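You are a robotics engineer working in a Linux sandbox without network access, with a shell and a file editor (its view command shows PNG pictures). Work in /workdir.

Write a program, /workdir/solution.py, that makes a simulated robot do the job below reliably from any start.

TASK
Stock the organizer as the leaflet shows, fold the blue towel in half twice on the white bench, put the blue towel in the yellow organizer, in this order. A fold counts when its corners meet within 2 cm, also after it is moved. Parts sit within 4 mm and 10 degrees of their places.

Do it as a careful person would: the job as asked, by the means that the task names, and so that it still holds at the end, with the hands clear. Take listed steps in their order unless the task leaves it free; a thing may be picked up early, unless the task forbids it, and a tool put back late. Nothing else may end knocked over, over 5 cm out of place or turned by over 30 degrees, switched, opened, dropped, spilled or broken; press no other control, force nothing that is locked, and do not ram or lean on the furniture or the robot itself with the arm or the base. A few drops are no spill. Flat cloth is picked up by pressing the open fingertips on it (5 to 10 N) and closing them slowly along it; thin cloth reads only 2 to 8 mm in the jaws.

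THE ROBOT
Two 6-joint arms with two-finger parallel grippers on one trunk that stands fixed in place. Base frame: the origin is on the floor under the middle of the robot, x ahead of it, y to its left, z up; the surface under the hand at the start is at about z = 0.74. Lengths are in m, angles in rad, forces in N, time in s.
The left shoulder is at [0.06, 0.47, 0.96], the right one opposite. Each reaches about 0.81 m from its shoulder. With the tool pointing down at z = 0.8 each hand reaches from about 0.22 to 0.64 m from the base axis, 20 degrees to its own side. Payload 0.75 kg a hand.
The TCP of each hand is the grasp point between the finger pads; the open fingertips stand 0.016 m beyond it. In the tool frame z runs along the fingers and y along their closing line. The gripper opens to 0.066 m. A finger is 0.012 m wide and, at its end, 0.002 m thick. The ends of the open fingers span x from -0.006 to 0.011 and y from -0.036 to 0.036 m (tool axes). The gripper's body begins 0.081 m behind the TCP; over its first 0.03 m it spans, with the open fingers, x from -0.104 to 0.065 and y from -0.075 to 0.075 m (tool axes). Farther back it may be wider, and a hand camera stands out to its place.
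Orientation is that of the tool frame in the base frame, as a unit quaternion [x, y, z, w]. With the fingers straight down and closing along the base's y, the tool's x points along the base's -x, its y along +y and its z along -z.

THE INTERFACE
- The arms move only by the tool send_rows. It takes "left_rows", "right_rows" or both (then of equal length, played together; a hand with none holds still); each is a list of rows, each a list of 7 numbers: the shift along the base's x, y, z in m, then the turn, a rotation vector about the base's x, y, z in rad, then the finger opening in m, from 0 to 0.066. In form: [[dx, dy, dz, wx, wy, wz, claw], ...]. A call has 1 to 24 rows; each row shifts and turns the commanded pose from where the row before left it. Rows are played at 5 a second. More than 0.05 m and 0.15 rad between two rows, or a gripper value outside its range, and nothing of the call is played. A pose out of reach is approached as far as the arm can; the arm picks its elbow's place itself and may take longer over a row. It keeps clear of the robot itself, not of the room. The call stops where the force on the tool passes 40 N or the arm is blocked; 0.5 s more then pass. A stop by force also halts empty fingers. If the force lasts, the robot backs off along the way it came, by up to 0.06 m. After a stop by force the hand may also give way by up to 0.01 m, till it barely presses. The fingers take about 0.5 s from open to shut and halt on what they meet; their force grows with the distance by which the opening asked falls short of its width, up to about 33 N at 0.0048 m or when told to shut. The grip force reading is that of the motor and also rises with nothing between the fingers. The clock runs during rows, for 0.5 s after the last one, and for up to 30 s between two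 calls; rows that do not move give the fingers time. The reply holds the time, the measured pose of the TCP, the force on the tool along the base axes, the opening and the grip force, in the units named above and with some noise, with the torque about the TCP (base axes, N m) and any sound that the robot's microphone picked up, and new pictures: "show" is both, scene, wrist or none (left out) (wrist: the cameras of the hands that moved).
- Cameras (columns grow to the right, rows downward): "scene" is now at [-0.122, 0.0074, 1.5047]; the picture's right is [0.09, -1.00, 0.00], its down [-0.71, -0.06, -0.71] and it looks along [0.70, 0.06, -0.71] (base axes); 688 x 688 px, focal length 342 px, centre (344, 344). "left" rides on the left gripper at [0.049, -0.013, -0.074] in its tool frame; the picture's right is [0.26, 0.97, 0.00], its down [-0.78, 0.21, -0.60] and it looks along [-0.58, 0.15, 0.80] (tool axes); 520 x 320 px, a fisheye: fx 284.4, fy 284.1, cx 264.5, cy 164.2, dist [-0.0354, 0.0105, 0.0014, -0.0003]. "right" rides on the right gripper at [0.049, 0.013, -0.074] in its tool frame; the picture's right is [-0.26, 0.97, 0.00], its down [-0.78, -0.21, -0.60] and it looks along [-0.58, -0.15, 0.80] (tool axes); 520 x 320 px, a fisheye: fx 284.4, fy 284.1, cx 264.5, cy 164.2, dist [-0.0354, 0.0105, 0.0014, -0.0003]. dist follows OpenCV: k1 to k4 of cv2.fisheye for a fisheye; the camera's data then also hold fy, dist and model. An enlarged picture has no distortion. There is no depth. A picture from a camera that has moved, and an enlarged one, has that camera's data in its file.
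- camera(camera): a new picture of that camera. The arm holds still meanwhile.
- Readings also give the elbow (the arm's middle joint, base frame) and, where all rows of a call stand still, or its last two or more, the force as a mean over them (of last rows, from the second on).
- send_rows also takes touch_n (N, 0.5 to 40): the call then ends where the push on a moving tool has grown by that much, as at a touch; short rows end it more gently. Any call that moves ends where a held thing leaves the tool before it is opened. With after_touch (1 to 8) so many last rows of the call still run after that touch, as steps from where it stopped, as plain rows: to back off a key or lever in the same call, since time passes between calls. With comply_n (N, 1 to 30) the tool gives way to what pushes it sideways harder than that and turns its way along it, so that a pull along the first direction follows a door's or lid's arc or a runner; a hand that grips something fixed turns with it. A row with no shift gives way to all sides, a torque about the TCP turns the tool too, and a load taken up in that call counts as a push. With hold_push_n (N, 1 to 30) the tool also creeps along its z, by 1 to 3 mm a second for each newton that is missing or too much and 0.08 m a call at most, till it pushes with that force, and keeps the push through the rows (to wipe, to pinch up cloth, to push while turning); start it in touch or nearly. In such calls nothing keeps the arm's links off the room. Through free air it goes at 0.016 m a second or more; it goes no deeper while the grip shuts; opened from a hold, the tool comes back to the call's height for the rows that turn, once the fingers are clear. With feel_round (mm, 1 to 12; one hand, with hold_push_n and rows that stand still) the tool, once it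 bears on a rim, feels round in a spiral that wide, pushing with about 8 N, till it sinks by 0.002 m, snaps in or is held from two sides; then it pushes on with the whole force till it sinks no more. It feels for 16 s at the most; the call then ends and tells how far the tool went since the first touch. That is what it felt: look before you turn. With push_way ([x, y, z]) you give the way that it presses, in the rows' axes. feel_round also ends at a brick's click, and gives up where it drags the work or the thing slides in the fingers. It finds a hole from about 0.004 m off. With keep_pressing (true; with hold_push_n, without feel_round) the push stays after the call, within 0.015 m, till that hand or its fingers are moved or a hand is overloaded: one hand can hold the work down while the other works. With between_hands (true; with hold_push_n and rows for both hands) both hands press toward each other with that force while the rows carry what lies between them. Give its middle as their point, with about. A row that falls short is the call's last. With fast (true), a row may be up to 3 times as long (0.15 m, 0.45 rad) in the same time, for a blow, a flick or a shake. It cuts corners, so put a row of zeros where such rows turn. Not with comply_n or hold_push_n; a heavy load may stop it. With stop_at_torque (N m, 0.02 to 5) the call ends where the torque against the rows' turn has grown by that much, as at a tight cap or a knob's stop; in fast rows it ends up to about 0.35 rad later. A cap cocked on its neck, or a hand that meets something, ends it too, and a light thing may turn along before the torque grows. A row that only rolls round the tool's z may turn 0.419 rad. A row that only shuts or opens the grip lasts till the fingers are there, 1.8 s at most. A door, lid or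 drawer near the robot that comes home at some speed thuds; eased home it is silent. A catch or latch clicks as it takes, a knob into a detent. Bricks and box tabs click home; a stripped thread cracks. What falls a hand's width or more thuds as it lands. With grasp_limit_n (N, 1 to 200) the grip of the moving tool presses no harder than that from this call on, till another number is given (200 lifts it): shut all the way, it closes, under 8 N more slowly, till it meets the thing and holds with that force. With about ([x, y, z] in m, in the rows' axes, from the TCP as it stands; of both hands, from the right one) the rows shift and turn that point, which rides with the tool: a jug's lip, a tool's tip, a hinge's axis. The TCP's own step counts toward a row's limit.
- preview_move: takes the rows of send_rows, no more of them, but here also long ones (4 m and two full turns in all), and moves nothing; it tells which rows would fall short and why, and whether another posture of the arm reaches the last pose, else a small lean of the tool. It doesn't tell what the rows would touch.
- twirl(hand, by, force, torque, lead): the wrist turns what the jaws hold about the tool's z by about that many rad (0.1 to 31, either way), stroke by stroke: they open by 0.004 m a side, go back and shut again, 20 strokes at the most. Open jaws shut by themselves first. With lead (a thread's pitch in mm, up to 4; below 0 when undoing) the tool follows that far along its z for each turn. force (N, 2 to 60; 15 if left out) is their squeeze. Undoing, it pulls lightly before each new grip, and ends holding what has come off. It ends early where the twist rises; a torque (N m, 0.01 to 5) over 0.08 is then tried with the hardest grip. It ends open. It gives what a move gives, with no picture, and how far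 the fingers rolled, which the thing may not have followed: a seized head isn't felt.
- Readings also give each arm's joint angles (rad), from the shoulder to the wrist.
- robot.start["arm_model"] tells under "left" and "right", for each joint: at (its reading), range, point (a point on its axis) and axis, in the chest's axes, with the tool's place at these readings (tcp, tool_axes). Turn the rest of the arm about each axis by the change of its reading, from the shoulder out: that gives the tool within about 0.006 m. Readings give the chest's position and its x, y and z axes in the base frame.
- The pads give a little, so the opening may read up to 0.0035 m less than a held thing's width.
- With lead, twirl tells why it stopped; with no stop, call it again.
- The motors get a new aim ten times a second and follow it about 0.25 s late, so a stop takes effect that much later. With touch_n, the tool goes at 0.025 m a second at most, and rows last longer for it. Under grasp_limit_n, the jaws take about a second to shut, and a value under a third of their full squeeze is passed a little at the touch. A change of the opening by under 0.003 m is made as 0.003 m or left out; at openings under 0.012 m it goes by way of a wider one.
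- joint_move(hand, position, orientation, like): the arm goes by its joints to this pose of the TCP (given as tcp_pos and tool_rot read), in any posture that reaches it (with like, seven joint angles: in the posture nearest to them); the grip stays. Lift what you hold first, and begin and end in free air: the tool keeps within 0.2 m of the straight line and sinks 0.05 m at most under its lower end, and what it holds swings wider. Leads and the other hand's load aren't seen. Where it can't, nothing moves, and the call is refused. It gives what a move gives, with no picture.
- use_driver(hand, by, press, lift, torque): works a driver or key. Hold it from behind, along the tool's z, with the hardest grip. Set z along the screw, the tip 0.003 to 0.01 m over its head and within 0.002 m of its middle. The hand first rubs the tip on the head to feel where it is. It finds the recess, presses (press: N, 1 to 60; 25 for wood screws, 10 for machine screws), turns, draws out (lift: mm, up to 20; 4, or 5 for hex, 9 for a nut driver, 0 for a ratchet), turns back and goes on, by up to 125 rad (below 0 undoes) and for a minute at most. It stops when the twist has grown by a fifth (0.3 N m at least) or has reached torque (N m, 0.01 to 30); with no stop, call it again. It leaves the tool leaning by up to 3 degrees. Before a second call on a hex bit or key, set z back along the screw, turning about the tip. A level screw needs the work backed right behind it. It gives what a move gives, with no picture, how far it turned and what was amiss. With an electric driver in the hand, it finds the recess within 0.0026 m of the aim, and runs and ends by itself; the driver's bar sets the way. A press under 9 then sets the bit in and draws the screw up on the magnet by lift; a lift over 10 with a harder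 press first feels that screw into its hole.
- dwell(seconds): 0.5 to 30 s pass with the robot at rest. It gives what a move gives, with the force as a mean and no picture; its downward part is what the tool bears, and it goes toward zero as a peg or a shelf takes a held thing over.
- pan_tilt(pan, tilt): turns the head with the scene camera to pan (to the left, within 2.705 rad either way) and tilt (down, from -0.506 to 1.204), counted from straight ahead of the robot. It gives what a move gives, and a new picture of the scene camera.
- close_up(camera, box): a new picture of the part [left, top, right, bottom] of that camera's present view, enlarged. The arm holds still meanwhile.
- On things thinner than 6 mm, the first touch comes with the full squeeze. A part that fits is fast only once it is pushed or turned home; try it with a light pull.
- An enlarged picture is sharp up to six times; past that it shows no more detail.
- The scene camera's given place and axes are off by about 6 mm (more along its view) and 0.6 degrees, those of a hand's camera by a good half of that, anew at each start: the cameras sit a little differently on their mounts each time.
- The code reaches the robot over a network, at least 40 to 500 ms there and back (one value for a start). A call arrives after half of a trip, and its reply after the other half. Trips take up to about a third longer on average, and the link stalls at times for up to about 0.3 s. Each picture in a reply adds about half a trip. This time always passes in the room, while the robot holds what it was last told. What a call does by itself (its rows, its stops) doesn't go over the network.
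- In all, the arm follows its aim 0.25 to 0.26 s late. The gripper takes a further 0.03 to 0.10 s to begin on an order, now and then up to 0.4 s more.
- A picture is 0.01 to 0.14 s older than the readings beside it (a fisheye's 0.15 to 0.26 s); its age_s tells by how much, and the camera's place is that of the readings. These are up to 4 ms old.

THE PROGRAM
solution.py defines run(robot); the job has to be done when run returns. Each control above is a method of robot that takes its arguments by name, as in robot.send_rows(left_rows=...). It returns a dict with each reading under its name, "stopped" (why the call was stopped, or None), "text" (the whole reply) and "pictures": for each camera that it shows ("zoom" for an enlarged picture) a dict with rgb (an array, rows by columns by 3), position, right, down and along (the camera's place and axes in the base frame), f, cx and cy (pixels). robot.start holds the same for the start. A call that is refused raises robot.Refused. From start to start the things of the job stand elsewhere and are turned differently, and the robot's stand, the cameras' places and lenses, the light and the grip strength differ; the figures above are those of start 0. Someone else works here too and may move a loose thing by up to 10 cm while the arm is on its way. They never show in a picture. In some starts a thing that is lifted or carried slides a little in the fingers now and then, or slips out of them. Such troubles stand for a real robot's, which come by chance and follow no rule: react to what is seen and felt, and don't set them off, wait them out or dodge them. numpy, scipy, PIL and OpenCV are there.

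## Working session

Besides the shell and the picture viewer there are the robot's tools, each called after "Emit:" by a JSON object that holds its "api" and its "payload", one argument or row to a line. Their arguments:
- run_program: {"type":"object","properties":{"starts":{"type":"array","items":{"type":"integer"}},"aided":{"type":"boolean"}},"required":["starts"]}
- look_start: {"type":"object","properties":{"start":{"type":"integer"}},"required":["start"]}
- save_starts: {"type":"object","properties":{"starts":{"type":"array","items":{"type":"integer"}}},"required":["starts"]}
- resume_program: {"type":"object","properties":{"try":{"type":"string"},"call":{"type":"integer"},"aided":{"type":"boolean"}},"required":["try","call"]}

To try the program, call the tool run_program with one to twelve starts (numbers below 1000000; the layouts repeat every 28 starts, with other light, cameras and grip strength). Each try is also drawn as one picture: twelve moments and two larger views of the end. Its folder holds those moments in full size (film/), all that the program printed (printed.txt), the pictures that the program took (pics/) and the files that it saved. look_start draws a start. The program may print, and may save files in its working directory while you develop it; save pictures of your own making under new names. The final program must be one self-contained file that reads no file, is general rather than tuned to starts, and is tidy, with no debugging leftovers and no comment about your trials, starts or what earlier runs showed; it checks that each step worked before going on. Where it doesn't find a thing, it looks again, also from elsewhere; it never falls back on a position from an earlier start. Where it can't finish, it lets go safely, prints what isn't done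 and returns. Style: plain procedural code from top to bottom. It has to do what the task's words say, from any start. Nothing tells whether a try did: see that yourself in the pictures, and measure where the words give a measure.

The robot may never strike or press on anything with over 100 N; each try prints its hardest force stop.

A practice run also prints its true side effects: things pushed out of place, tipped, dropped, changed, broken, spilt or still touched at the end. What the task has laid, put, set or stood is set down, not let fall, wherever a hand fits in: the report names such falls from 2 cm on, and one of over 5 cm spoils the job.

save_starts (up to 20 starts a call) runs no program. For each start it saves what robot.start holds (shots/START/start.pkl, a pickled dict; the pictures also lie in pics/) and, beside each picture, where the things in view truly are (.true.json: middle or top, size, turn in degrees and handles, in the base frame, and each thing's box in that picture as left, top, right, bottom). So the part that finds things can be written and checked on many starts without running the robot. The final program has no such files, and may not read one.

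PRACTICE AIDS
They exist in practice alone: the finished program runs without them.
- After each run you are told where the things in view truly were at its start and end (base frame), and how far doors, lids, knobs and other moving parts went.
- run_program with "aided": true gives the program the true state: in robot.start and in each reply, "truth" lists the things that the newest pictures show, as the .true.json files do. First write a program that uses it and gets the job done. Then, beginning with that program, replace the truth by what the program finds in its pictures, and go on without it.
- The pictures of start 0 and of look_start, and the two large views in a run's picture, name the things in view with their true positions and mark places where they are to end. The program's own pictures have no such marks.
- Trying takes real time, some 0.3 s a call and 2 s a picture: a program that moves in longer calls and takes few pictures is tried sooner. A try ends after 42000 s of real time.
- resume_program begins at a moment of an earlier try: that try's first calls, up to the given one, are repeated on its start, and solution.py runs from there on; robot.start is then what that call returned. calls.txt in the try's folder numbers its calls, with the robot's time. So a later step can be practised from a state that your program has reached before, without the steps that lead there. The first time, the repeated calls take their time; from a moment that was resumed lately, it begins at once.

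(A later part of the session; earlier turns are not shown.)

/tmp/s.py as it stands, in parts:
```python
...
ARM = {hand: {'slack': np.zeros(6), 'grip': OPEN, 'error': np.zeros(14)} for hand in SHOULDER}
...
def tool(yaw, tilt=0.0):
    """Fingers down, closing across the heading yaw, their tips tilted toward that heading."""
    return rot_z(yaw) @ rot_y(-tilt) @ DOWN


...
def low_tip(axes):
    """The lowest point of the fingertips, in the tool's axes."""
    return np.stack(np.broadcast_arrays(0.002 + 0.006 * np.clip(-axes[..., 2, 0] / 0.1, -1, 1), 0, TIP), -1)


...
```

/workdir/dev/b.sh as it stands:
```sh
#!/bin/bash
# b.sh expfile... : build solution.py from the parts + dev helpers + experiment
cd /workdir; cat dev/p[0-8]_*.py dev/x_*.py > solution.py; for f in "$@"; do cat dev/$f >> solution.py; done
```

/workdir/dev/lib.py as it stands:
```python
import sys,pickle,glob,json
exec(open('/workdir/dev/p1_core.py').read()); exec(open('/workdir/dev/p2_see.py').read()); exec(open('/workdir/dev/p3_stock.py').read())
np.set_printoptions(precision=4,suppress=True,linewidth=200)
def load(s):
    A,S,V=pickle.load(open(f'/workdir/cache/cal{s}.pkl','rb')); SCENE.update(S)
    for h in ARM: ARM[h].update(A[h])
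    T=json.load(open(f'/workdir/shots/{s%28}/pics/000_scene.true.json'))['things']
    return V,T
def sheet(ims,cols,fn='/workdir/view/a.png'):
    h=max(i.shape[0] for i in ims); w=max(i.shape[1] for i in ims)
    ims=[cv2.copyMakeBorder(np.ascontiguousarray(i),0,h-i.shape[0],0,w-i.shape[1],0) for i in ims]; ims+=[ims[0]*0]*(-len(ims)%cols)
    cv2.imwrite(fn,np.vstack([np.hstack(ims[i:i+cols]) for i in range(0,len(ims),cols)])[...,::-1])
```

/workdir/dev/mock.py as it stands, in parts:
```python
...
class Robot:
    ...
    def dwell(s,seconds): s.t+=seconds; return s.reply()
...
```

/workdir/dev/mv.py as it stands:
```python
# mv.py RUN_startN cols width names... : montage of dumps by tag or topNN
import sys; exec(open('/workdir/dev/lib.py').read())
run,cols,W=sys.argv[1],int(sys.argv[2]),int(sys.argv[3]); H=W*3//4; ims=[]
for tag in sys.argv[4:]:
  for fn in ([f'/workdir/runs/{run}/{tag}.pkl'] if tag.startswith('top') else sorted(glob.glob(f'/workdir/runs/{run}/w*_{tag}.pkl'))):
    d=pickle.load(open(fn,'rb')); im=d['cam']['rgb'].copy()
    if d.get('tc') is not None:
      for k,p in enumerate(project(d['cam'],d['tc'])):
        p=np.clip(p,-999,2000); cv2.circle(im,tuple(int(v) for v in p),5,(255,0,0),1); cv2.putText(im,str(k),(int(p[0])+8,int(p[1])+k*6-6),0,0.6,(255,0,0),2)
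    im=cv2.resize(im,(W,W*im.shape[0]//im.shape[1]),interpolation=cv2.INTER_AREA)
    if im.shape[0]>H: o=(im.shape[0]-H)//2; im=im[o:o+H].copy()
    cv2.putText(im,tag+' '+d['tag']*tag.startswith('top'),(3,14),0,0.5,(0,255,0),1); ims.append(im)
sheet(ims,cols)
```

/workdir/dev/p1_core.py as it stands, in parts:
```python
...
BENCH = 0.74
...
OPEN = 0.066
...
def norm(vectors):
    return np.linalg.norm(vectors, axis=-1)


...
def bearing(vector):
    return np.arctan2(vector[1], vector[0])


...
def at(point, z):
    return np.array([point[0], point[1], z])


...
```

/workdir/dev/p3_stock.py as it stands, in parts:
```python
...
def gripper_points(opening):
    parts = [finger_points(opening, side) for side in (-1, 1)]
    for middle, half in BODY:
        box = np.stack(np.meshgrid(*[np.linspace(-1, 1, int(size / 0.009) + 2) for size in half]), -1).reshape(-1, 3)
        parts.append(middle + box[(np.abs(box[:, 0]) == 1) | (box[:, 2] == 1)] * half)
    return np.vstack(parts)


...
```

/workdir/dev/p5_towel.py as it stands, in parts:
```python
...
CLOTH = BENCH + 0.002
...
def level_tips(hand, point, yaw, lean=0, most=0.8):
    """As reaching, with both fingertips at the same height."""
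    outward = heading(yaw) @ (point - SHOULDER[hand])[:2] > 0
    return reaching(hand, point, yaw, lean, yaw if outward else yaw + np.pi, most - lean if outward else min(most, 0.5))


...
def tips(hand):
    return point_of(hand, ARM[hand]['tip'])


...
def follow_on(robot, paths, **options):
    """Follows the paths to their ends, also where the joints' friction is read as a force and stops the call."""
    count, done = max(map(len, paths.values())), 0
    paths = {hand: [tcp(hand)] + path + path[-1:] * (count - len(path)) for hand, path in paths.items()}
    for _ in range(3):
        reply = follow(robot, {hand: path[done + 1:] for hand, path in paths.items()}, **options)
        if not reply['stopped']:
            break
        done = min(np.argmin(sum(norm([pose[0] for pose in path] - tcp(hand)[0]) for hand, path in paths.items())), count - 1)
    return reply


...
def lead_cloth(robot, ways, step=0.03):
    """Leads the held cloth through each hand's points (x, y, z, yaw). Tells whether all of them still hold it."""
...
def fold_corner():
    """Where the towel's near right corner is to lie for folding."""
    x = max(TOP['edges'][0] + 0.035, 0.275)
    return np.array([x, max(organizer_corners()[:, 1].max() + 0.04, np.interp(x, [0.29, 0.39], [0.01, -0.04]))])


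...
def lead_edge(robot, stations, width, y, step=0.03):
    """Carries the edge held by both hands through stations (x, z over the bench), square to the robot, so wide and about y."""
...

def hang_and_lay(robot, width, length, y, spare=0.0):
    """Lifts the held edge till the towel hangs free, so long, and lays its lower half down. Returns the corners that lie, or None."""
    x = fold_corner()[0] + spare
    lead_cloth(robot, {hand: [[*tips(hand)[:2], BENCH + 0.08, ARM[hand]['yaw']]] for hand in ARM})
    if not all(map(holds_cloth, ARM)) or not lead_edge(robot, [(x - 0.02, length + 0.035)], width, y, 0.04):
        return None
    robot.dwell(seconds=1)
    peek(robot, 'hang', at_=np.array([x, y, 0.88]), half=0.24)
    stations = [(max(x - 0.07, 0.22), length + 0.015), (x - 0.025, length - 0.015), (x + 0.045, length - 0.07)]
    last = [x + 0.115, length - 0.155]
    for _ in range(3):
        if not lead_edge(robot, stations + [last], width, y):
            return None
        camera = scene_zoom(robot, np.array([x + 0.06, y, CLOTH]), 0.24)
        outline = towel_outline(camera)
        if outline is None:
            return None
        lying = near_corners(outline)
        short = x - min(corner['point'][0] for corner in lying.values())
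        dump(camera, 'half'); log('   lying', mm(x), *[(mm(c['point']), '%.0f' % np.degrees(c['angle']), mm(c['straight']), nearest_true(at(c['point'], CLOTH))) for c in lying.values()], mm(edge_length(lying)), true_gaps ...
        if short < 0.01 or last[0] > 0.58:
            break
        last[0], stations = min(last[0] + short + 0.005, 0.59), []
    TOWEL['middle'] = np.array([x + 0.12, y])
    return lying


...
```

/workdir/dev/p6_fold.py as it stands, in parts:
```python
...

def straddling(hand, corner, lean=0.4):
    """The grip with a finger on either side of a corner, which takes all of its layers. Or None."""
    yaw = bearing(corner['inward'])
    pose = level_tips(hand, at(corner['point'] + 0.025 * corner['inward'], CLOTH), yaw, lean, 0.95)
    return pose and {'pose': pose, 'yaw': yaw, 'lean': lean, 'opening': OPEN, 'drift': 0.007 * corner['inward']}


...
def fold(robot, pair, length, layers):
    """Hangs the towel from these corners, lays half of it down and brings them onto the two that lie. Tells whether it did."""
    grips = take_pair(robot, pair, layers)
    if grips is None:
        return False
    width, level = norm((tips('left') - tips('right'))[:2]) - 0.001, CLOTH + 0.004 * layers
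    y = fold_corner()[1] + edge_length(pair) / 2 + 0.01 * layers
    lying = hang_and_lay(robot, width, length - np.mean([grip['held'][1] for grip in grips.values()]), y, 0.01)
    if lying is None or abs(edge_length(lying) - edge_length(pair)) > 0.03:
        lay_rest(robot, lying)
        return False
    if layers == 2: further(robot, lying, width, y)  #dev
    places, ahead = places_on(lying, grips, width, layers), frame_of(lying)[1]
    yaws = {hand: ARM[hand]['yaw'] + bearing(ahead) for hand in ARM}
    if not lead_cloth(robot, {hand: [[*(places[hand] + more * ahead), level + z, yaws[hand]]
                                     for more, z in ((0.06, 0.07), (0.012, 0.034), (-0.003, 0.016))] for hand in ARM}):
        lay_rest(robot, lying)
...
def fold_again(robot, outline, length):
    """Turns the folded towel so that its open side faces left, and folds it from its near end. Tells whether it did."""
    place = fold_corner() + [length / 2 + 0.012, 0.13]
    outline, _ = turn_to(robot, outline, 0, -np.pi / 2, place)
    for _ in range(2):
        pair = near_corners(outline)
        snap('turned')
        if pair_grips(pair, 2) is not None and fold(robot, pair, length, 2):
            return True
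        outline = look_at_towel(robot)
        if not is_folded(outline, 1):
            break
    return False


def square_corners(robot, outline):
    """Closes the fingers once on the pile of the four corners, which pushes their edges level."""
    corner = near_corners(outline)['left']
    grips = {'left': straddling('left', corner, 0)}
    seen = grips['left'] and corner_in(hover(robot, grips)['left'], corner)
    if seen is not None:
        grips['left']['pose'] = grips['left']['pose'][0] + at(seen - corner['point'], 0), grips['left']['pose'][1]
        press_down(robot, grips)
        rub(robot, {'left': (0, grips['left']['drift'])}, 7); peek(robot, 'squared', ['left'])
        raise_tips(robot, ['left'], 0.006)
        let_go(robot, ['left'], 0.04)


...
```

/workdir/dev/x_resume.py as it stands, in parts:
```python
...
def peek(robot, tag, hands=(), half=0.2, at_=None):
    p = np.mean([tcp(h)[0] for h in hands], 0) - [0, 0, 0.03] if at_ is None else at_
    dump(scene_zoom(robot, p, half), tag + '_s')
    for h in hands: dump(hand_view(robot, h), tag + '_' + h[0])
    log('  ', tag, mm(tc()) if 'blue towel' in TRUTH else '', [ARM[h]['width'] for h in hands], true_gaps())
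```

```bash
cd /workdir && sed -n 1,11p dev/p3_stock.py; grep -n "def finger_points" -A10 dev/p2_see.py; cat > /tmp/q.py <<'EOF'
exec(open('/workdir/dev/lib.py').read())
for f in ('p4_slide','p5_towel','p6_fold'): exec(open('/workdir/dev/%s.py'%f).read())
def gap(P,w=0.03):
    G=gripper_points(w); c=[P[h][0]+G@P[h][1].T for h in ('left','right')]
    d,i=cKDTree(c[0]).query(c[1]); k=np.argmin(d); return round(d.min(),3), G[i[k]].round(3), G[k].round(3)
for f in ('037_start0/w000_F20_s','037_start0/w003_F21_s','037_start0/w009_F2hang_s','037_start0/w014_F2low_s','039_start0/w000_over_l','039_start0/w002_held_s','039_start0/w005_hang_s'):
    D=pickle.load(open('/workdir/runs/%s.pkl'%f,'rb')); print(f,gap(D['pose']),[(D['pose'][h][0].round(3),np.arccos(-D['pose'][h][1][2,2]).round(2)) for h in ARM])
EOF
python3 /tmp/q.py
```

```text
# ---------------------------------------------------------------- keeping the gripper clear of things

# The gripper's rail, cameras and motor as boxes in the tool's axes: middle and half size.
BODY = [((0, 0, -0.096), (0.03, 0.075, 0.015)), ((0.056, 0, -0.082), (0.011, 0.025, 0.011)),
        ((-0.07, 0, -0.12), (0.034, 0.025, 0.025)), ((0, 0, -0.16), (0.04, 0.035, 0.05))]
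MAP = level_grid((0.55, 0.05), 0.8, 0.002)[200:-200]
MARGINS = {0.002: np.inf, 0.005: 3.0, 0.009: 1.0, 0.015: 0.3}    # what it costs to come closer to a thing


74:def finger_points(opening, side):
75-    return np.array([(x, side * (opening / 2 + y), z) for z in np.linspace(0.016, -0.081, 17)
76-                     for x0, x1, y0, y1 in [[np.interp(-z, -FINGER[:, 0], FINGER[:, k]) for k in range(1, 5)]]
77-                     for x in np.linspace(x0, x1, 4) for y in (y0, y1)])
78-
79-
80-def finger_hulls(opening):
81-    return [points[points[:, 2] > -0.05] for points in (finger_points(opening, side) for side in (-1, 1))]
82-
83-
84-def hand_look(robot, hand):
037_start0/w000_F20_s (np.float64(0.021), array([-0.104, -0.025, -0.112]), array([-0.104,  0.025, -0.095])) [(array([0.347, 0.155, 0.757]), np.float64(0.3)), (array([0.371, 0.034, 0.758]), np.float64(0.51))]
037_start0/w003_F21_s (np.float64(0.013), array([-0.104, -0.025, -0.095]), array([-0.104,  0.008, -0.095])) [(array([0.348, 0.153, 0.768]), np.float64(0.29)), (array([0.374, 0.039, 0.762]), np.float64(0.51))]
037_start0/w009_F2hang_s (np.float64(0.02), array([-0.104, -0.025, -0.112]), array([-0.104,  0.008, -0.095])) [(array([0.345, 0.152, 1.069]), np.float64(0.31)), (array([0.342, 0.038, 1.068]), np.float64(0.54))]
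037_start0/w014_F2low_s (np.float64(0.014), array([-0.104, -0.025, -0.112]), array([-0.104,  0.025, -0.095])) [(array([0.441, 0.126, 0.767]), np.float64(0.3)), (array([0.447, 0.009, 0.767]), np.float64(0.5))]
039_start0/w000_over_l (np.float64(0.011), array([-0.104, -0.025, -0.112]), array([-0.104,  0.025, -0.095])) [(array([0.323, 0.204, 0.791]), np.float64(0.26)), (array([0.338, 0.074, 0.791]), np.float64(0.39))]
039_start0/w002_held_s (np.float64(0.006), array([-0.015, -0.075, -0.081]), array([-0.03 ,  0.075, -0.081])) [(array([0.333, 0.189, 0.766]), np.float64(0.29)), (array([0.34 , 0.091, 0.761]), np.float64(0.44))]
039_start0/w005_hang_s (np.float64(0.007), array([-0.104, -0.025, -0.128]), array([-0.104,  0.025, -0.112])) [(array([0.274, 0.153, 1.067]), np.float64(0.4)), (array([0.285, 0.053, 1.073]), np.float64(0.49))]
```

```bash
cd /workdir && python3 dev/mv.py 037_start0 3 480 F20_s F21_s F21_l F2low_s F2open_l top01
```

```text
(no output)
```

View /workdir/view/a.png

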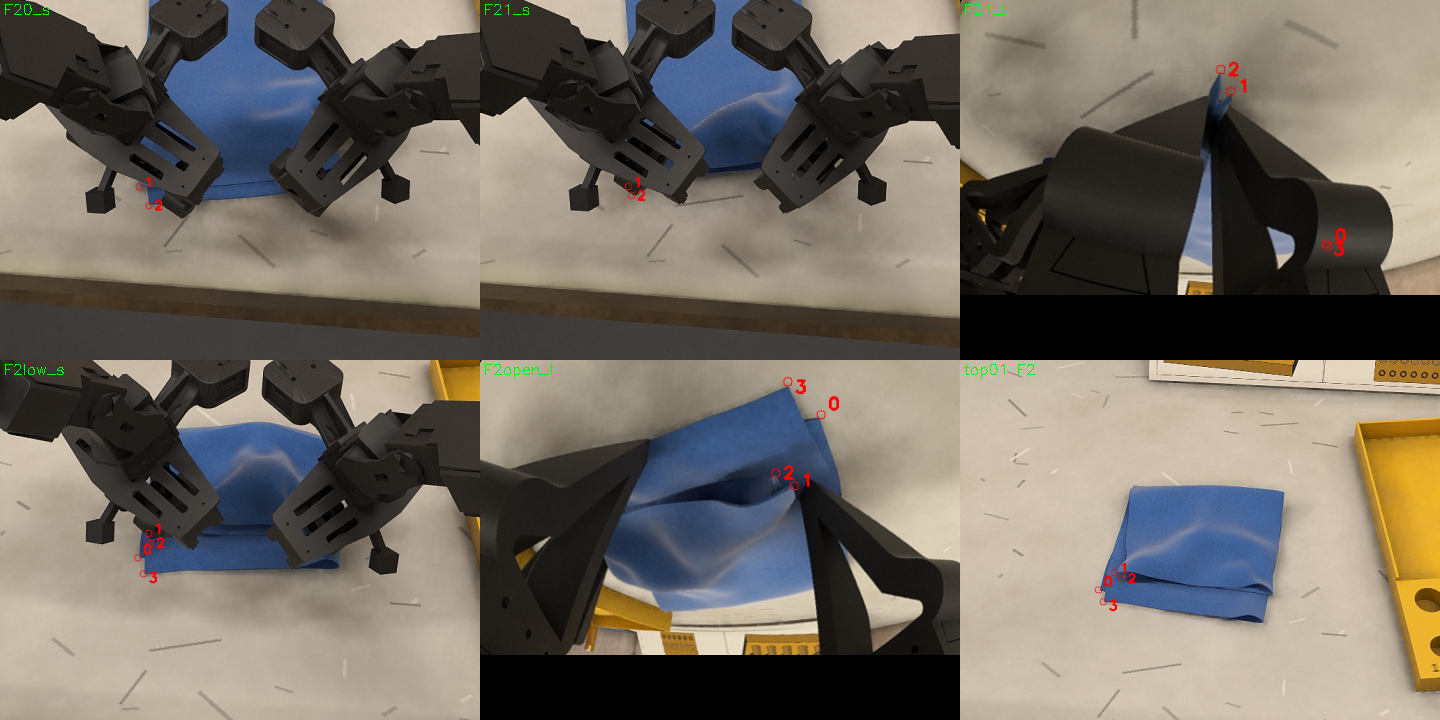

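```bash
cd /workdir && cat > /tmp/q.py <<'EOF'
exec(open('/workdir/dev/lib.py').read())
for f in ('p4_slide','p5_towel','p6_fold'): exec(open('/workdir/dev/%s.py'%f).read())
def gap(P,w=0.03):
    G=gripper_points(w); c=[P[h][0]+G@P[h][1].T for h in ('left','right')]
    d,i=cKDTree(c[0]).query(c[1]); k=np.argmin(d); return round(d.min(),3)
def pose(p,yaw,lean): a=tool(yaw,lean); return np.array(p)-a@low_tip(a),a
for sep in (0.1,0.112,0.13):
  for yr in (0.785,0.6,0.4):
    print(sep,yr,[[float(gap({'left':pose([0.33,sep,0.74],-0.785,ll),'right':pose([0.33,0,0.74],yr,lr)},0.066)) for lr in (0.4,0.5,0.6,0.7,0.8)] for ll in (0.15,0.3)])
EOF
python3 /tmp/q.py
```

```text
0.1 0.785 [[0.003, 0.009, 0.018, 0.023, 0.026], [0.003, 0.008, 0.017, 0.024, 0.029]]
0.1 0.6 [[0.002, 0.002, 0.007, 0.015, 0.018], [0.002, 0.003, 0.005, 0.015, 0.02]]
0.1 0.4 [[0.002, 0.004, 0.001, 0.005, 0.009], [0.002, 0.005, 0.005, 0.005, 0.01]]
0.112 0.785 [[0.003, 0.012, 0.025, 0.032, 0.036], [0.006, 0.01, 0.025, 0.035, 0.039]]
0.112 0.6 [[0.003, 0.007, 0.015, 0.023, 0.027], [0.001, 0.006, 0.015, 0.024, 0.03]]
0.112 0.4 [[0.002, 0.004, 0.007, 0.008, 0.016], [0.003, 0.002, 0.008, 0.008, 0.017]]
0.13 0.785 [[0.011, 0.024, 0.038, 0.047, 0.051], [0.012, 0.022, 0.037, 0.051, 0.056]]
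0.13 0.6 [[0.008, 0.018, 0.027, 0.036, 0.043], [0.009, 0.018, 0.027, 0.037, 0.046]]
0.13 0.4 [[0.003, 0.006, 0.012, 0.02, 0.029], [0.011, 0.01, 0.012, 0.021, 0.03]]
```

```bash
cd /workdir && python3 - <<'EOF'
p='dev/p6_fold.py'; s=open(p).read()
s=s.replace('''def straddling(hand, corner, lean=0.4):
    """The grip with a finger on either side of a corner, which takes all of its layers. Or None."""
    yaw = bearing(corner['inward'])
    pose = level_tips(hand, at(corner['point'] + 0.025 * corner['inward'], CLOTH), yaw, lean, 0.95)
    return pose and {'pose': pose, 'yaw': yaw, 'lean': lean, 'opening': OPEN, 'drift': 0.007 * corner['inward']}''','''def straddling(hand, corner):
    """The grip with a finger on either side of a corner, which takes all of its layers. Or None."""
    yaw, lean = bearing(corner['inward']), 0.2 if hand == 'left' else 0.62      # leaning so, the two hands keep apart
    pose = level_tips(hand, at(corner['point'] + 0.025 * corner['inward'], CLOTH), yaw, lean, 0.95)
    return pose and {'pose': pose, 'yaw': yaw, 'lean': lean, 'opening': OPEN, 'drift': np.zeros(2)}''')
s=s.replace("straddling('left', corner, 0)","straddling('left', corner)")
s=s.replace("place = fold_corner() + [length / 2 + 0.012, 0.13]","place = fold_corner() + [length / 2 + 0.02, 0.11]")
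open(p,'w').write(s)
EOF
echo '["pat1","far pat0","all pat1"]' > dev/queue.json
dev/b.sh e22.py t22.py; V=0 timeout 300 python3 dev/mock.py 0 2>&1 | tail -5; grep -c "OUT OF" /tmp/mock/999_start0/log.txt; dev/b.sh e22.py
```

```text
mock ok: calls 76 sim s 123 pics 29
0
```

Emit:
{"api": "resume_program", "payload": {
  "try": "026_start0",
  "call": 90,
  "aided": true
}}

```text
start 0: the program ran to its end; ended at 259 s after 31 calls; force stops 0; side effects: none; picture: runs/040_start0/film.png
truly, at the start (base frame, m): yellow organizer middle [0.462, 0.026, 0.755], turned -81.0 degrees; brass pipe nipple middle [0.318, -0.196, 0.759], turned -177.0 degrees; brass pipe nipple middle [0.632, -0.241, 0.765], turned 127.0 degrees; brass pipe nipple middle [0.553, -0.187, 0.772], turned 106.0 degrees; brass pipe nipple middle [0.576, -0.286, 0.778], turned -31.0 degrees; brass pipe nipple middle [0.661, -0.173, 0.784], turned -54.0 degrees; brass pipe nipple middle [0.438, -0.279, 0.791], turned -87.0 degrees; black pipe nipple middle [0.552, -0.35, 0.759], turned -84.0 degrees; black pipe nipple middle [0.343, -0.355, 0.765], turned -179.0 degrees; black pipe nipple middle [0.451, -0.177, 0.772], turned -65.0 degrees; black pipe nipple middle [0.296, -0.277, 0.778], turned 66.0 degrees; black pipe nipple middle [0.35, -0.257, 0.784], turned 119.0 degrees; black pipe nipple middle [0.504, -0.215, 0.791], turned 176.0 degrees; blue towel middle [0.475, 0.37, 0.755], its own corners [[0.439, 0.372, 0.741], [0.402, 0.289, 0.764], [0.508, 0.244, 0.741], [0.585, 0.468, 0.741]], 36% lying open; white bench top [0.595, 0.215, 0.74], turned -90.0 degrees; yellow organizer top [0.516, 0.034, 0.744], turned -81.0 degrees
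truly, at the end (base frame, m): yellow organizer middle [0.509, -0.238, 0.755], turned -81.0 degrees; brass pipe nipple middle [0.318, -0.196, 0.759], turned -177.0 degrees; brass pipe nipple middle [0.654, -0.355, 0.765], turned 128.0 degrees; brass pipe nipple middle [0.58, -0.367, 0.772], turned 111.0 degrees; brass pipe nipple middle [0.601, -0.364, 0.778], turned -8.0 degrees; brass pipe nipple middle [0.694, -0.348, 0.784], turned -63.0 degrees; brass pipe nipple middle [0.456, -0.387, 0.791], turned -92.0 degrees; black pipe nipple middle [0.557, -0.373, 0.759], turned -83.0 degrees; black pipe nipple middle [0.341, -0.359, 0.765], turned 176.0 degrees; black pipe nipple middle [0.485, -0.386, 0.772], turned -69.0 degrees; black pipe nipple middle [0.296, -0.277, 0.778], turned 66.0 degrees; black pipe nipple middle [0.374, -0.403, 0.784], turned 113.0 degrees; black pipe nipple middle [0.532, -0.378, 0.791], turned 171.0 degrees; blue towel middle [0.478, 0.112, 0.752], its own corners [[0.367, 0.163, 0.741], [0.536, 0.186, 0.767], [0.519, 0.183, 0.758], [0.363, 0.153, 0.741]], 30% lying open; white bench top [0.595, 0.215, 0.74], turned -90.0 degrees; yellow organizer top [0.564, -0.229, 0.744], turned -81.0 degrees
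```

```bash
cd /workdir && cut -c1-260 runs/040_start0/log.txt; python3 dev/mv.py 040_start0 4 400 held_l half again_l low_s F2_above top01 squared_l top02 pat_l top03 T1_r T3_s top04 top05 top06 top07 2>&1 | tail -1
```

```text
195 VARIANT pat1
203     down ([1, -2, -3], [-9, -11, 1])
208    shoved left [3, -5, -1] [-13, 2, 9] [-13.7  10.7  15.9]
214   TURNED 1-2[14,6,9] 0-3[7,-2,7] (array([0.4604, 0.1129]), 0.3052469789981842, 0.16714081168174744, np.float64(3.1101913211766687))
214 TOP 0 turned 0.5 [608, 191, 748, 322, 198, 750, 308, 192, 741, 601, 193, 741]
219    over left ([0, 0], 'c2[-3,2,-1]')
219    over right ([3, 0], 'c2[-26,158,-1]')
221     down ([3, -3, -1], [-11, -12, -2]) ([1, 4, -1], [15, -3, -3])
234     closed ('left', 0.0045, 'c1[-15,16,19]') ('right', 0.004, 'c2[-33,119,4]')
234    held [-27, 22] [29, 13] 1-2[10,0,21] 0-3[6,-1,3]
234    held [587, 192, 744, 321, 183, 770, 311, 182, 750, 580, 194, 741] [0.0045, 0.004] 1-2[10,1,20] 0-3[7,-2,3]
238    hang [313, 147, 815, 266, 176, 1068, 257, 178, 1048, 304, 146, 813] [] 1-2[9,-2,20] 0-3[9,1,2]
244    lying [297] ([326, 165], '108', [28, 64], 'c0[30,-5,0]') ([351, 58], '131', [52, 88], 'c3[3,95,-1]') [110] 1-2[12,2,17] 0-3[2,7,1]
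FileNotFoundError: [Errno 2] No such file or directory: '/workdir/runs/040_start0/top01.pkl'
```

```bash
cd /workdir && python3 dev/mv.py 040_start0 3 480 held_s held_l held_r hang_s half; python3 - <<'EOF'
import cv2,numpy as np
a=cv2.imread('/workdir/view/a.png'); import glob
f=sorted(glob.glob('/workdir/runs/040_start0/pics/*zoom*.png'))[-1]; b=cv2.resize(cv2.imread(f),(480,480))[60:420]; a[360:,960:]=b; cv2.imwrite('/workdir/view/a.png',a)
EOF
```

```text
(no output)
```

View /workdir/view/a.png

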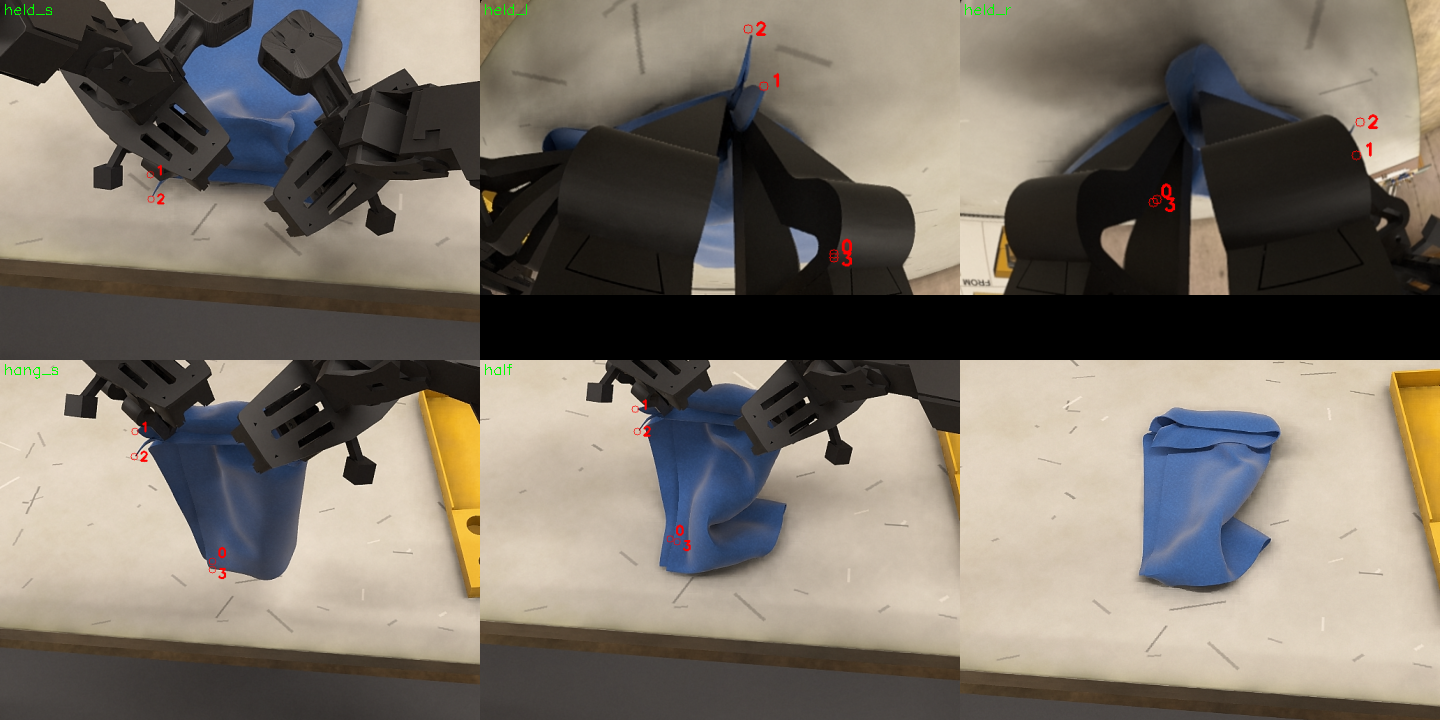

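```bash
cd /workdir && grep -n "def hem_fold" -A48 dev/y_hem.py | cut -c1-240; python3 dev/mv.py 037_start0 3 480 F2up_s F2hang_s F2half
```

```text
47:def hem_fold(robot, pair, length, x, y, tag, styles, level=CLOTH + 0.004, again=0):
48-    held = pinch_pair(robot, pair, styles, tag)
49-    if not all(holds_cloth(h) for h in ARM): raise GiveUp('missed')
50-    width, s = norm((tips('left') - tips('right'))[:2]) - 0.001, np.mean([v[0] for v in held.values()])
51-    def lead(stations, step=0.03):
52-        edge = tips('left') - tips('right')
53-        start = np.r_[(tips('left') + tips('right')) / 2, norm(edge), wrap(bearing(edge) - np.pi / 2)]
54-        goals = np.array([[a, y, BENCH + z, width, 0] for a, z in stations])
55-        states = np.vstack([np.linspace(start, goals[0], 7)[1:], goals[1:]])
56-        return lead_cloth(robot, {hand: [[*(state[:2] + SIDE[hand] * state[3] / 2 * heading(state[4] + np.pi / 2)), state[2],
57-                                          ARM[hand]['twist'] + state[4]] for state in states] for hand in ARM}, step)
58-    hang = length - s
59-    lead_cloth(robot, {hand: [[*tips(hand)[:2], BENCH + 0.08, ARM[hand]['yaw']]] for hand in ARM}); peek(robot, tag + 'up', list(ARM))
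60-    for k in range(again + 1):
61-        lead([(x + 0.01, hang + 0.035)], 0.04)
62-        robot.dwell(seconds=1); peek(robot, tag + 'hang', at_=np.array([x, y, 0.88]), half=0.22); log('    forces', *[ARM[h]['force'] for h in ARM], mm(norm(tips('left') - tips('right')) - width))
63-        lead([(x - 0.06, hang + 0.015), (x + 0.01, hang - 0.015), (x + 0.095, hang - 0.07), (x + length / 2 + 0.035, length / 2 - s + 0.003)], 0.03 + 0.018 * k)
64-        camera = scene_zoom(robot, np.array([x + 0.06, y, CLOTH]), 0.22); dump(camera, tag + 'half')
65-        lying = near_pair(towel_outline(camera))
66-        log('   lying', *[(mm(c['point']), '%.0f' % np.degrees(c['angle']), nearest_true(at(c['point'], CLOTH))) for c in lying.values()], mm(edge_length(lying)), true_gaps())
67-    along, ahead = frame_of(lying); middle = (lying['left']['point'] + lying['right']['point']) / 2 + (held['right'][1] - held['left'][1]) / 2 * along
68-    if tag == 'F2': middle = lying['left']['point'] - (held['left'][1] + width / 2) * along
69-    places = {h: middle + SIDE[h] * width / 2 * along + held[h][0] * ahead for h in ARM}; yaw = {h: bearing(ahead) + ARM[h]['twist'] for h in ARM}
70-    lead_cloth(robot, {h: [[*(places[h] + d * ahead), BENCH + z, yaw[h]] for d, z in ((0.06, 0.075), (0.012, 0.04), (-0.005, 0.026))] for h in ARM}); peek(robot, tag + 'near', list(ARM))
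71-    for z in (0.006, 0):
72-        lead_cloth(robot, {h: [[*places[h], level + z, yaw[h]]] for h in ARM}, 0.012)
73-    log('   placed', *[mm(tips(h) - at(places[h], level)) for h in places]); peek(robot, tag + 'low', list(ARM))
74-    span = min(styles['left']['span'] + 0.004, OPEN); before = {h: tips(h) for h in ARM}
75-    rub(robot, {h: -(span / 2 if styles[h]['kind'] != 'straddle' else 0.004) * heading(bearing(ahead) + ARM[h]['way']) for h in ARM}, 0, span, 7); peek(robot, tag + 'open', list(ARM))
76-    log('    moved', *[mm(tips(h) - before[h]) for h in ARM]); before = {h: tips(h) for h in ARM}
77-    lift(robot, ARM, 0.012); log('    moved', *[mm(tips(h) - before[h]) for h in ARM])
78-    free(robot, ARM, tag); TOWEL['middle'] = middle + length / 4 * ahead
79-
80-
81-def shove(robot, hand, point, end, turn):
82-    yaw = bearing(end - SHOULDER[hand][:2]) - turn
83-    pose = leaning(hand, at(point, CLOTH + 0.002), yaw, 0, yaw); press_on(robot, {hand: pose}, OPEN)
84-    z = tips(hand)[2] - 0.002; count = int(max(norm(end - point) / 0.02, abs(turn) / 0.1)) + 2
85-    path = [leaning(hand, at(point + share * (end - point), z), yaw + share * turn, 0, yaw + share * turn) for share in np.r_[0, np.linspace(0, 1, count)]]
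86-    follow(robot, {hand: path}, hold_push_n=14, push_way=[0, 0, -1]); log('   shoved', mm(tcp(hand)[0] - path[-1][0]), mm(turn_between(path[-1][1], tcp(hand)[1])), ARM[hand]['force'])
87-    lift(robot, [hand], 0.05); ARM[hand].pop('tip'); TOWEL['middle'] = end
88-
89-
90-def carry_in(robot, outline, toward):
91-    middle, long, short, angle = box(outline); way = min((angle + k * np.pi / 2 for k in range(4)), key=lambda a: abs(wrap(a - toward))); d = heading(way)
92-    front = middle + ((outline - middle) @ d)[np.abs(cross(d, outline - middle)) < 0.01].max() * d; hand, span = 'right', 0.05
93-    yaw = wrap(way + np.pi / 2); pose = leaning(hand, at(front - (0.038 - span / 2) * d, CLOTH + 0.001), yaw, 0, yaw)
94-    axes = rot(0.14 * at(heading(yaw), 0) * np.sign(np.cross(at(heading(yaw), 0), -at(d, 0))[2])) @ pose[1]
95-    ARM[hand].update(yaw=yaw, lean=0); press_on(robot, {hand: (pose[0] + (pose[1] - axes) @ low_tip(axes), axes)}, span); peek(robot, 'T0', [hand])
```

View /workdir/view/a.png

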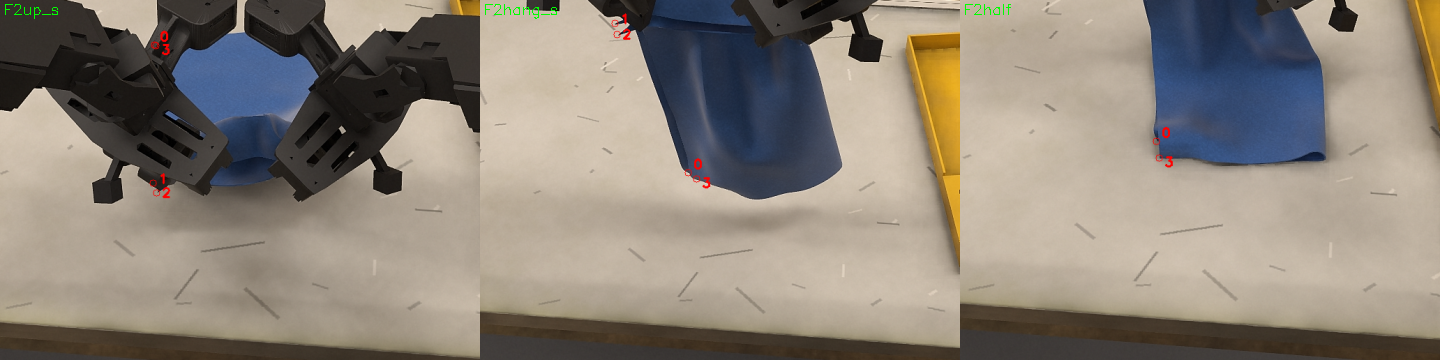

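```bash
cd /workdir && grep -h "hang\|lying\|pinched\|F1low\|FOLD1" runs/038_start0/log.txt runs/036_start0/log.txt runs/035_start0/log.txt | cut -c1-220; cat > /tmp/q.py <<'EOF'
exec(open('/workdir/dev/lib.py').read())
for f in sorted(glob.glob('/workdir/runs/0[23]*/w*hang*.pkl')):
    D=pickle.load(open(f,'rb'))
    if D.get('tips') and len(D['tips'])==2 and D.get('tc') is not None:
        t=np.mean(list(D['tips'].values()),0); T=D['tc']; lo=T[np.argsort(T[:,2])[:2]]
        print(f[14:], 'tips',t.round(3),'w %.3f'%norm(D['tips']['left']-D['tips']['right']),'L',(t[2]-lo[:,2]).round(3),'ahead',(lo[:,0]-t[0]).round(3))
EOF
python3 /tmp/q.py
```

```text
163    pinched (0.0022, [41, 44], 'c0[-2,2,-4]') (0.0022, [45, 47], 'c1[-10,-11,1]')
169    F1hang [334, 250, 1065, 326, 51, 1055, 368, 14, 777, 323, 294, 800] [] 
175    lying ([338, 305], '93', 'c3[-3,-1,5]') ([311, 16], '100', 'c2[5,-3,-1]') [290] 
182    F1low [374, 259, 742, 342, 56, 742, 316, 13, 741, 337, 305, 748] [0.0022, 0.0022] 3-0[-37,46,6] 1-2[26,43,1]
195 FOLD1 1-2[7,12,5] 0-3[9,1,3] (array([0.3914, 0.1477]), 0.30188682675361633, 0.16807429492473602, np.float64(1.4749164022815369))
243    pinched (0.0022, [78, 27], 'c1[-20,11,3]') (0.0027, [74, 35], 'c1[-34,113,2]')
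249    F2hang [374, 158, 785, 329, 169, 990, 337, -12, 822, 360, 76, 741] [] 
255    lying ([344, 179], '96', 'c0[1,1,-1]') ([324, 39], '92', 'c2[35,-23,31]') [142] 2-3[-3,-61,32]
243    pinched (0.004, [76, 31], 'c1[-26,22,0]') (0.0097, [77, 35], 'c2[-61,108,-1]')
249    F2hang [362, 183, 788, 324, 173, 989, 323, 174, 970, 364, 151, 768] [] 1-2[1,-1,19] 0-3[-2,32,20]
254    lying ([361, 176], '104', 'c0[-3,0,-1]') ([381, 7], '111', 'c3[-49,117,-1]') [171] 3-0[-26,-53,0] 1-2[0,-1,19]
257    F2hang [352, 184, 781, 322, 174, 984, 323, 174, 963, 358, 145, 762] [] 1-2[-1,0,21] 0-3[-6,39,19]
262    lying ([354, 176], '103', 'c0[-4,1,-1]') ([370, -1], '94', 'c3[-45,128,-1]') [178] 3-0[-25,-50,0] 1-2[0,-1,19]
162    pinched (0.0022, [62, 13], 'c0[-17,15,-6]') (0.0027, [60, 17], 'c1[-19,-14,0]')
168    F1hang [325, 292, 1035, 333, 11, 1035, 352, -3, 780, 320, 275, 767] [] 
173    lying ([315, 284], '91', 'c3[13,1,-1]') ([318, -6], '103', 'c2[12,-3,-1]') [290] 
180    F1low [355, 283, 743, 362, -2, 743, 330, -10, 741, 329, 287, 741] [0.0022, 0.0027] 1-2[32,8,2] 0-3[26,-4,2]
192 FOLD1 1-2[6,6,4] 0-3[3,-4,8] (array([0.373 , 0.1412]), 0.3012964725494385, 0.1572093963623047, np.float64(1.5595982670433315))
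227    pinched (0.002, [68, 18], 'c2[-23,1,2]') (0.0025, [66, 20], 'c1[-84,51,-2]')
232    F2hang [359, 147, 801, 295, 112, 980, 309, 188, 1001, 340, 162, 783] [] 0-3[19,-15,18]
238    lying ([348, 188], '97', 'c3[-5,0,6]') ([362, 17], '98', 'c0[4,148,-1]') [172] 3-0[-23,23,7]
028_start0/w006_F1hang_s.pkl tips [0.526 0.12  0.908] w 0.224 L [0.151 0.144] ahead [0.    0.004]
028_start0/w007_F1hang_l.pkl tips [0.526 0.12  0.908] w 0.224 L [0.151 0.144] ahead [-0.004  0.004]
028_start0/w008_F1hang_r.pkl tips [0.526 0.12  0.908] w 0.224 L [0.151 0.144] ahead [-0.003  0.005]
029_start0/w006_F1hang_s.pkl tips [0.522 0.121 0.906] w 0.251 L [0.146 0.141] ahead [-0.008  0.01 ]
029_start0/w007_F1hang_l.pkl tips [0.522 0.121 0.906] w 0.251 L [0.146 0.141] ahead [-0.003  0.009]
029_start0/w008_F1hang_r.pkl tips [0.522 0.121 0.906] w 0.251 L [0.146 0.141] ahead [-0.008  0.012]
030_start0/w006_F1hang_s.pkl tips [0.303 0.135 1.076] w 0.214 L [0.335 0.265] ahead [ 0.038 -0.022]
030_start0/w023_F2hang_s.pkl tips [0.393 0.059 1.048] w 0.095 L [0.251 0.249] ahead [0.006 0.034]
032_start0/w006_F2hang_s.pkl tips [0.391 0.058 1.045] w 0.099 L [0.287 0.233] ahead [0.033 0.036]
035_start0/w009_F1hang_s.pkl tips [0.334 0.151 1.05 ] w 0.254 L [0.283 0.27 ] ahead [-0.014  0.018]
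035_start0/w032_F2hang_s.pkl tips [0.344 0.097 1.004] w 0.120 L [0.221 0.203] ahead [-0.004  0.015]
036_start0/w009_F2hang_s.pkl tips [0.346 0.097 0.996] w 0.101 L [0.228 0.208] ahead [0.018 0.016]
036_start0/w011_F2hang_s.pkl tips [0.344 0.102 0.994] w 0.092 L [0.232 0.213] ahead [0.014 0.008]
037_start0/w009_F2hang_s.pkl tips [0.343 0.096 1.051] w 0.115 L [0.243 0.238] ahead [0.042 0.046]
038_start0/w009_F1hang_s.pkl tips [0.333 0.15  1.067] w 0.194 L [0.29  0.267] ahead [ 0.035 -0.01 ]
038_start0/w032_F2hang_s.pkl tips [0.343 0.099 0.997] w 0.110 L [0.256 0.212] ahead [0.017 0.031]
039_start0/w005_hang_s.pkl tips [0.279 0.104 1.052] w 0.101 L [0.253 0.238] ahead [0.019 0.031]
```

```bash
cd /workdir && python3 - <<'EOF'
p='dev/p5_towel.py'; s=open(p).read()
old=s[s.index("def hang_and_lay"):s.index("    for _ in range(3):\n        if not lead_edge(robot, stations + [last]")]
new='''def hang_and_lay(robot, width, length, y, slope=0.57):
    """Lifts the held edge till the towel hangs free, so long, and lays its lower half down, sinking at that slope
    at first, so that its end trails. Returns the corners that lie, or None."""
    x = fold_corner()[0]
    start = max(x - 0.07, 0.215)
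    lead_cloth(robot, {hand: [[*tips(hand)[:2], BENCH + 0.08, ARM[hand]['yaw']]] for hand in ARM})
    if not all(map(holds_cloth, ARM)) or not lead_edge(robot, [(start + 0.04, length + 0.04)], width, y, 0.04):
        return None
    robot.dwell(seconds=1)
    peek(robot, 'hang', at_=np.array([x, y, 0.88]), half=0.24)
    stations = [(start, length + 0.014), (start + 0.06 / slope, length - 0.046)]
    last = [stations[1][0] + 0.08, min(length - 0.125, 0.14)]
'''
s=s.replace(old,new)
open(p,'w').write(s)
p='dev/p6_fold.py'; s=open(p).read()
s=s.replace("""    lying = hang_and_lay(robot, width, length - np.mean([grip['held'][1] for grip in grips.values()]), y, 0.01)
""","""    hanging = length - np.mean([grip['held'][1] for grip in grips.values()])
    lying = hang_and_lay(robot, width, hanging, y) if layers == 1 else hang_and_lay(robot, width, hanging - 0.034, y, 0.34)
""")
open(p,'w').write(s)
EOF
echo '["pat1","far pat0","all pat1"]' > dev/queue.json
dev/b.sh e22.py t22.py; V=0 timeout 300 python3 dev/mock.py 0 2>&1 | tail -5; grep -c "OUT OF" /tmp/mock/999_start0/log.txt; dev/b.sh e22.py
```

```text
mock ok: calls 76 sim s 124 pics 29
0
```

Emit:
{"api": "resume_program", "payload": {
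  "try": "026_start0",
  "call": 90,
  "aided": true
}}

```text
start 0: the program ran to its end; ended at 263 s after 31 calls; force stops 0; side effects: none; picture: runs/041_start0/film.png
truly, at the start (base frame, m): yellow organizer middle [0.462, 0.026, 0.755], turned -81.0 degrees; brass pipe nipple middle [0.318, -0.196, 0.759], turned -177.0 degrees; brass pipe nipple middle [0.632, -0.241, 0.765], turned 127.0 degrees; brass pipe nipple middle [0.553, -0.187, 0.772], turned 106.0 degrees; brass pipe nipple middle [0.576, -0.286, 0.778], turned -31.0 degrees; brass pipe nipple middle [0.661, -0.173, 0.784], turned -54.0 degrees; brass pipe nipple middle [0.438, -0.279, 0.791], turned -87.0 degrees; black pipe nipple middle [0.552, -0.35, 0.759], turned -84.0 degrees; black pipe nipple middle [0.343, -0.355, 0.765], turned -179.0 degrees; black pipe nipple middle [0.451, -0.177, 0.772], turned -65.0 degrees; black pipe nipple middle [0.296, -0.277, 0.778], turned 66.0 degrees; black pipe nipple middle [0.35, -0.257, 0.784], turned 119.0 degrees; black pipe nipple middle [0.504, -0.215, 0.791], turned 176.0 degrees; blue towel middle [0.475, 0.37, 0.755], its own corners [[0.439, 0.372, 0.741], [0.402, 0.289, 0.764], [0.508, 0.244, 0.741], [0.585, 0.468, 0.741]], 36% lying open; white bench top [0.595, 0.215, 0.74], turned -90.0 degrees; yellow organizer top [0.516, 0.034, 0.744], turned -81.0 degrees
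truly, at the end (base frame, m): yellow organizer middle [0.509, -0.238, 0.755], turned -81.0 degrees; brass pipe nipple middle [0.318, -0.196, 0.759], turned -177.0 degrees; brass pipe nipple middle [0.654, -0.355, 0.765], turned 128.0 degrees; brass pipe nipple middle [0.58, -0.367, 0.772], turned 111.0 degrees; brass pipe nipple middle [0.601, -0.364, 0.778], turned -8.0 degrees; brass pipe nipple middle [0.694, -0.348, 0.784], turned -63.0 degrees; brass pipe nipple middle [0.456, -0.387, 0.791], turned -92.0 degrees; black pipe nipple middle [0.557, -0.373, 0.759], turned -83.0 degrees; black pipe nipple middle [0.341, -0.359, 0.765], turned 176.0 degrees; black pipe nipple middle [0.485, -0.386, 0.772], turned -69.0 degrees; black pipe nipple middle [0.296, -0.277, 0.778], turned 66.0 degrees; black pipe nipple middle [0.374, -0.403, 0.784], turned 113.0 degrees; black pipe nipple middle [0.532, -0.378, 0.791], turned 171.0 degrees; blue towel middle [0.49, 0.091, 0.752], its own corners [[0.351, 0.098, 0.741], [0.531, 0.187, 0.77], [0.524, 0.184, 0.766], [0.378, 0.14, 0.741]], 31% lying open; white bench top [0.595, 0.215, 0.74], turned -90.0 degrees; yellow organizer top [0.564, -0.229, 0.744], turned -81.0 degrees
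```

```bash
cd /workdir && cut -c1-260 runs/041_start0/log.txt; ls runs/041_start0 | tr '\n' ' '
```

```text
195 VARIANT pat1
203     down ([1, -2, -3], [-6, -1, 5])
207    shoved left [5, -6, -1] [-16, 2, 9] [-13.7  11.   16.7]
213   TURNED 1-2[13,8,9] 0-3[7,-1,7] (array([0.4615, 0.1099]), 0.30530115962028503, 0.16730032861232758, np.float64(0.026259005535965874))
213 TOP 0 turned 0.5 [603, 197, 748, 318, 188, 750, 305, 180, 741, 596, 198, 741]
218    over left ([1, 0], 'c2[-3,1,-1]')
218    over right ([1, 0], 'c2[-31,156,-1]')
221     down ([2, -3, -1], [-12, -10, 0]) ([1, 4, -1], [18, -7, 2])
239     closed ('left', 0.0037, 'c1[-14,14,21]') ('right', 0.0043, 'c2[-42,116,20]')
239    held [-26, 18] [25, 15] 1-2[11,3,7] 0-3[6,-1,3]
239    held [581, 197, 744, 316, 171, 770, 305, 169, 764, 575, 198, 741] [0.0037, 0.0043] 1-2[11,2,6] 0-3[6,-1,3]
243    hang [293, 100, 792, 247, 178, 1044, 236, 177, 1038, 303, 135, 788] [] 1-2[11,1,6] 0-3[-10,-35,4]
248    lying [287] ([354, 144], '75', [28, 76], 'c3[15,-5,-1]') ([359, 53], '126', [76, 40], 'c0[-7,55,-1]') [92] 3-0[16,32,0] 1-2[12,1,6]
calls.txt film film.png log.txt pics printed.txt solution.py top00.pkl top00.png w000_over_l.pkl w001_over_r.pkl w002_held_s.pkl w003_held_l.pkl w004_held_r.pkl w005_hang_s.pkl w006_half.pkl 
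```

```bash
cd /workdir && python3 dev/mv.py 041_start0 3 480 held_s held_l held_r hang_s half; python3 - <<'EOF'
import cv2,numpy as np
a=cv2.imread('/workdir/view/a.png'); import glob
f=sorted(glob.glob('/workdir/runs/041_start0/pics/*zoom*.png'))[-1]; b=cv2.resize(cv2.imread(f),(480,480))[60:420]; a[360:,960:]=b; cv2.imwrite('/workdir/view/a.png',a)
EOF
tail -20 runs/041_start0/calls.txt | tr '\n' ';'
```

```text
102 213.7 s close_up;103 217.8 s send_rows;104 219.2 s send_rows;105 220.6 s send_rows;106 237.4 s send_rows;107 238.6 s send_rows;108 238.8 s close_up;109 239.2 s camera;110 239.6 s camera;111 241.2 s send_rows;112 243.2 s send_rows;113 244.9 s dwell;114 245.2 s close_up;115 248.5 s send_rows;116 248.8 s close_up;117 250.9 s send_rows;118 257.0 s send_rows;119 258.6 s send_rows;120 262.6 s send_rows;121 262.9 s close_up;
```

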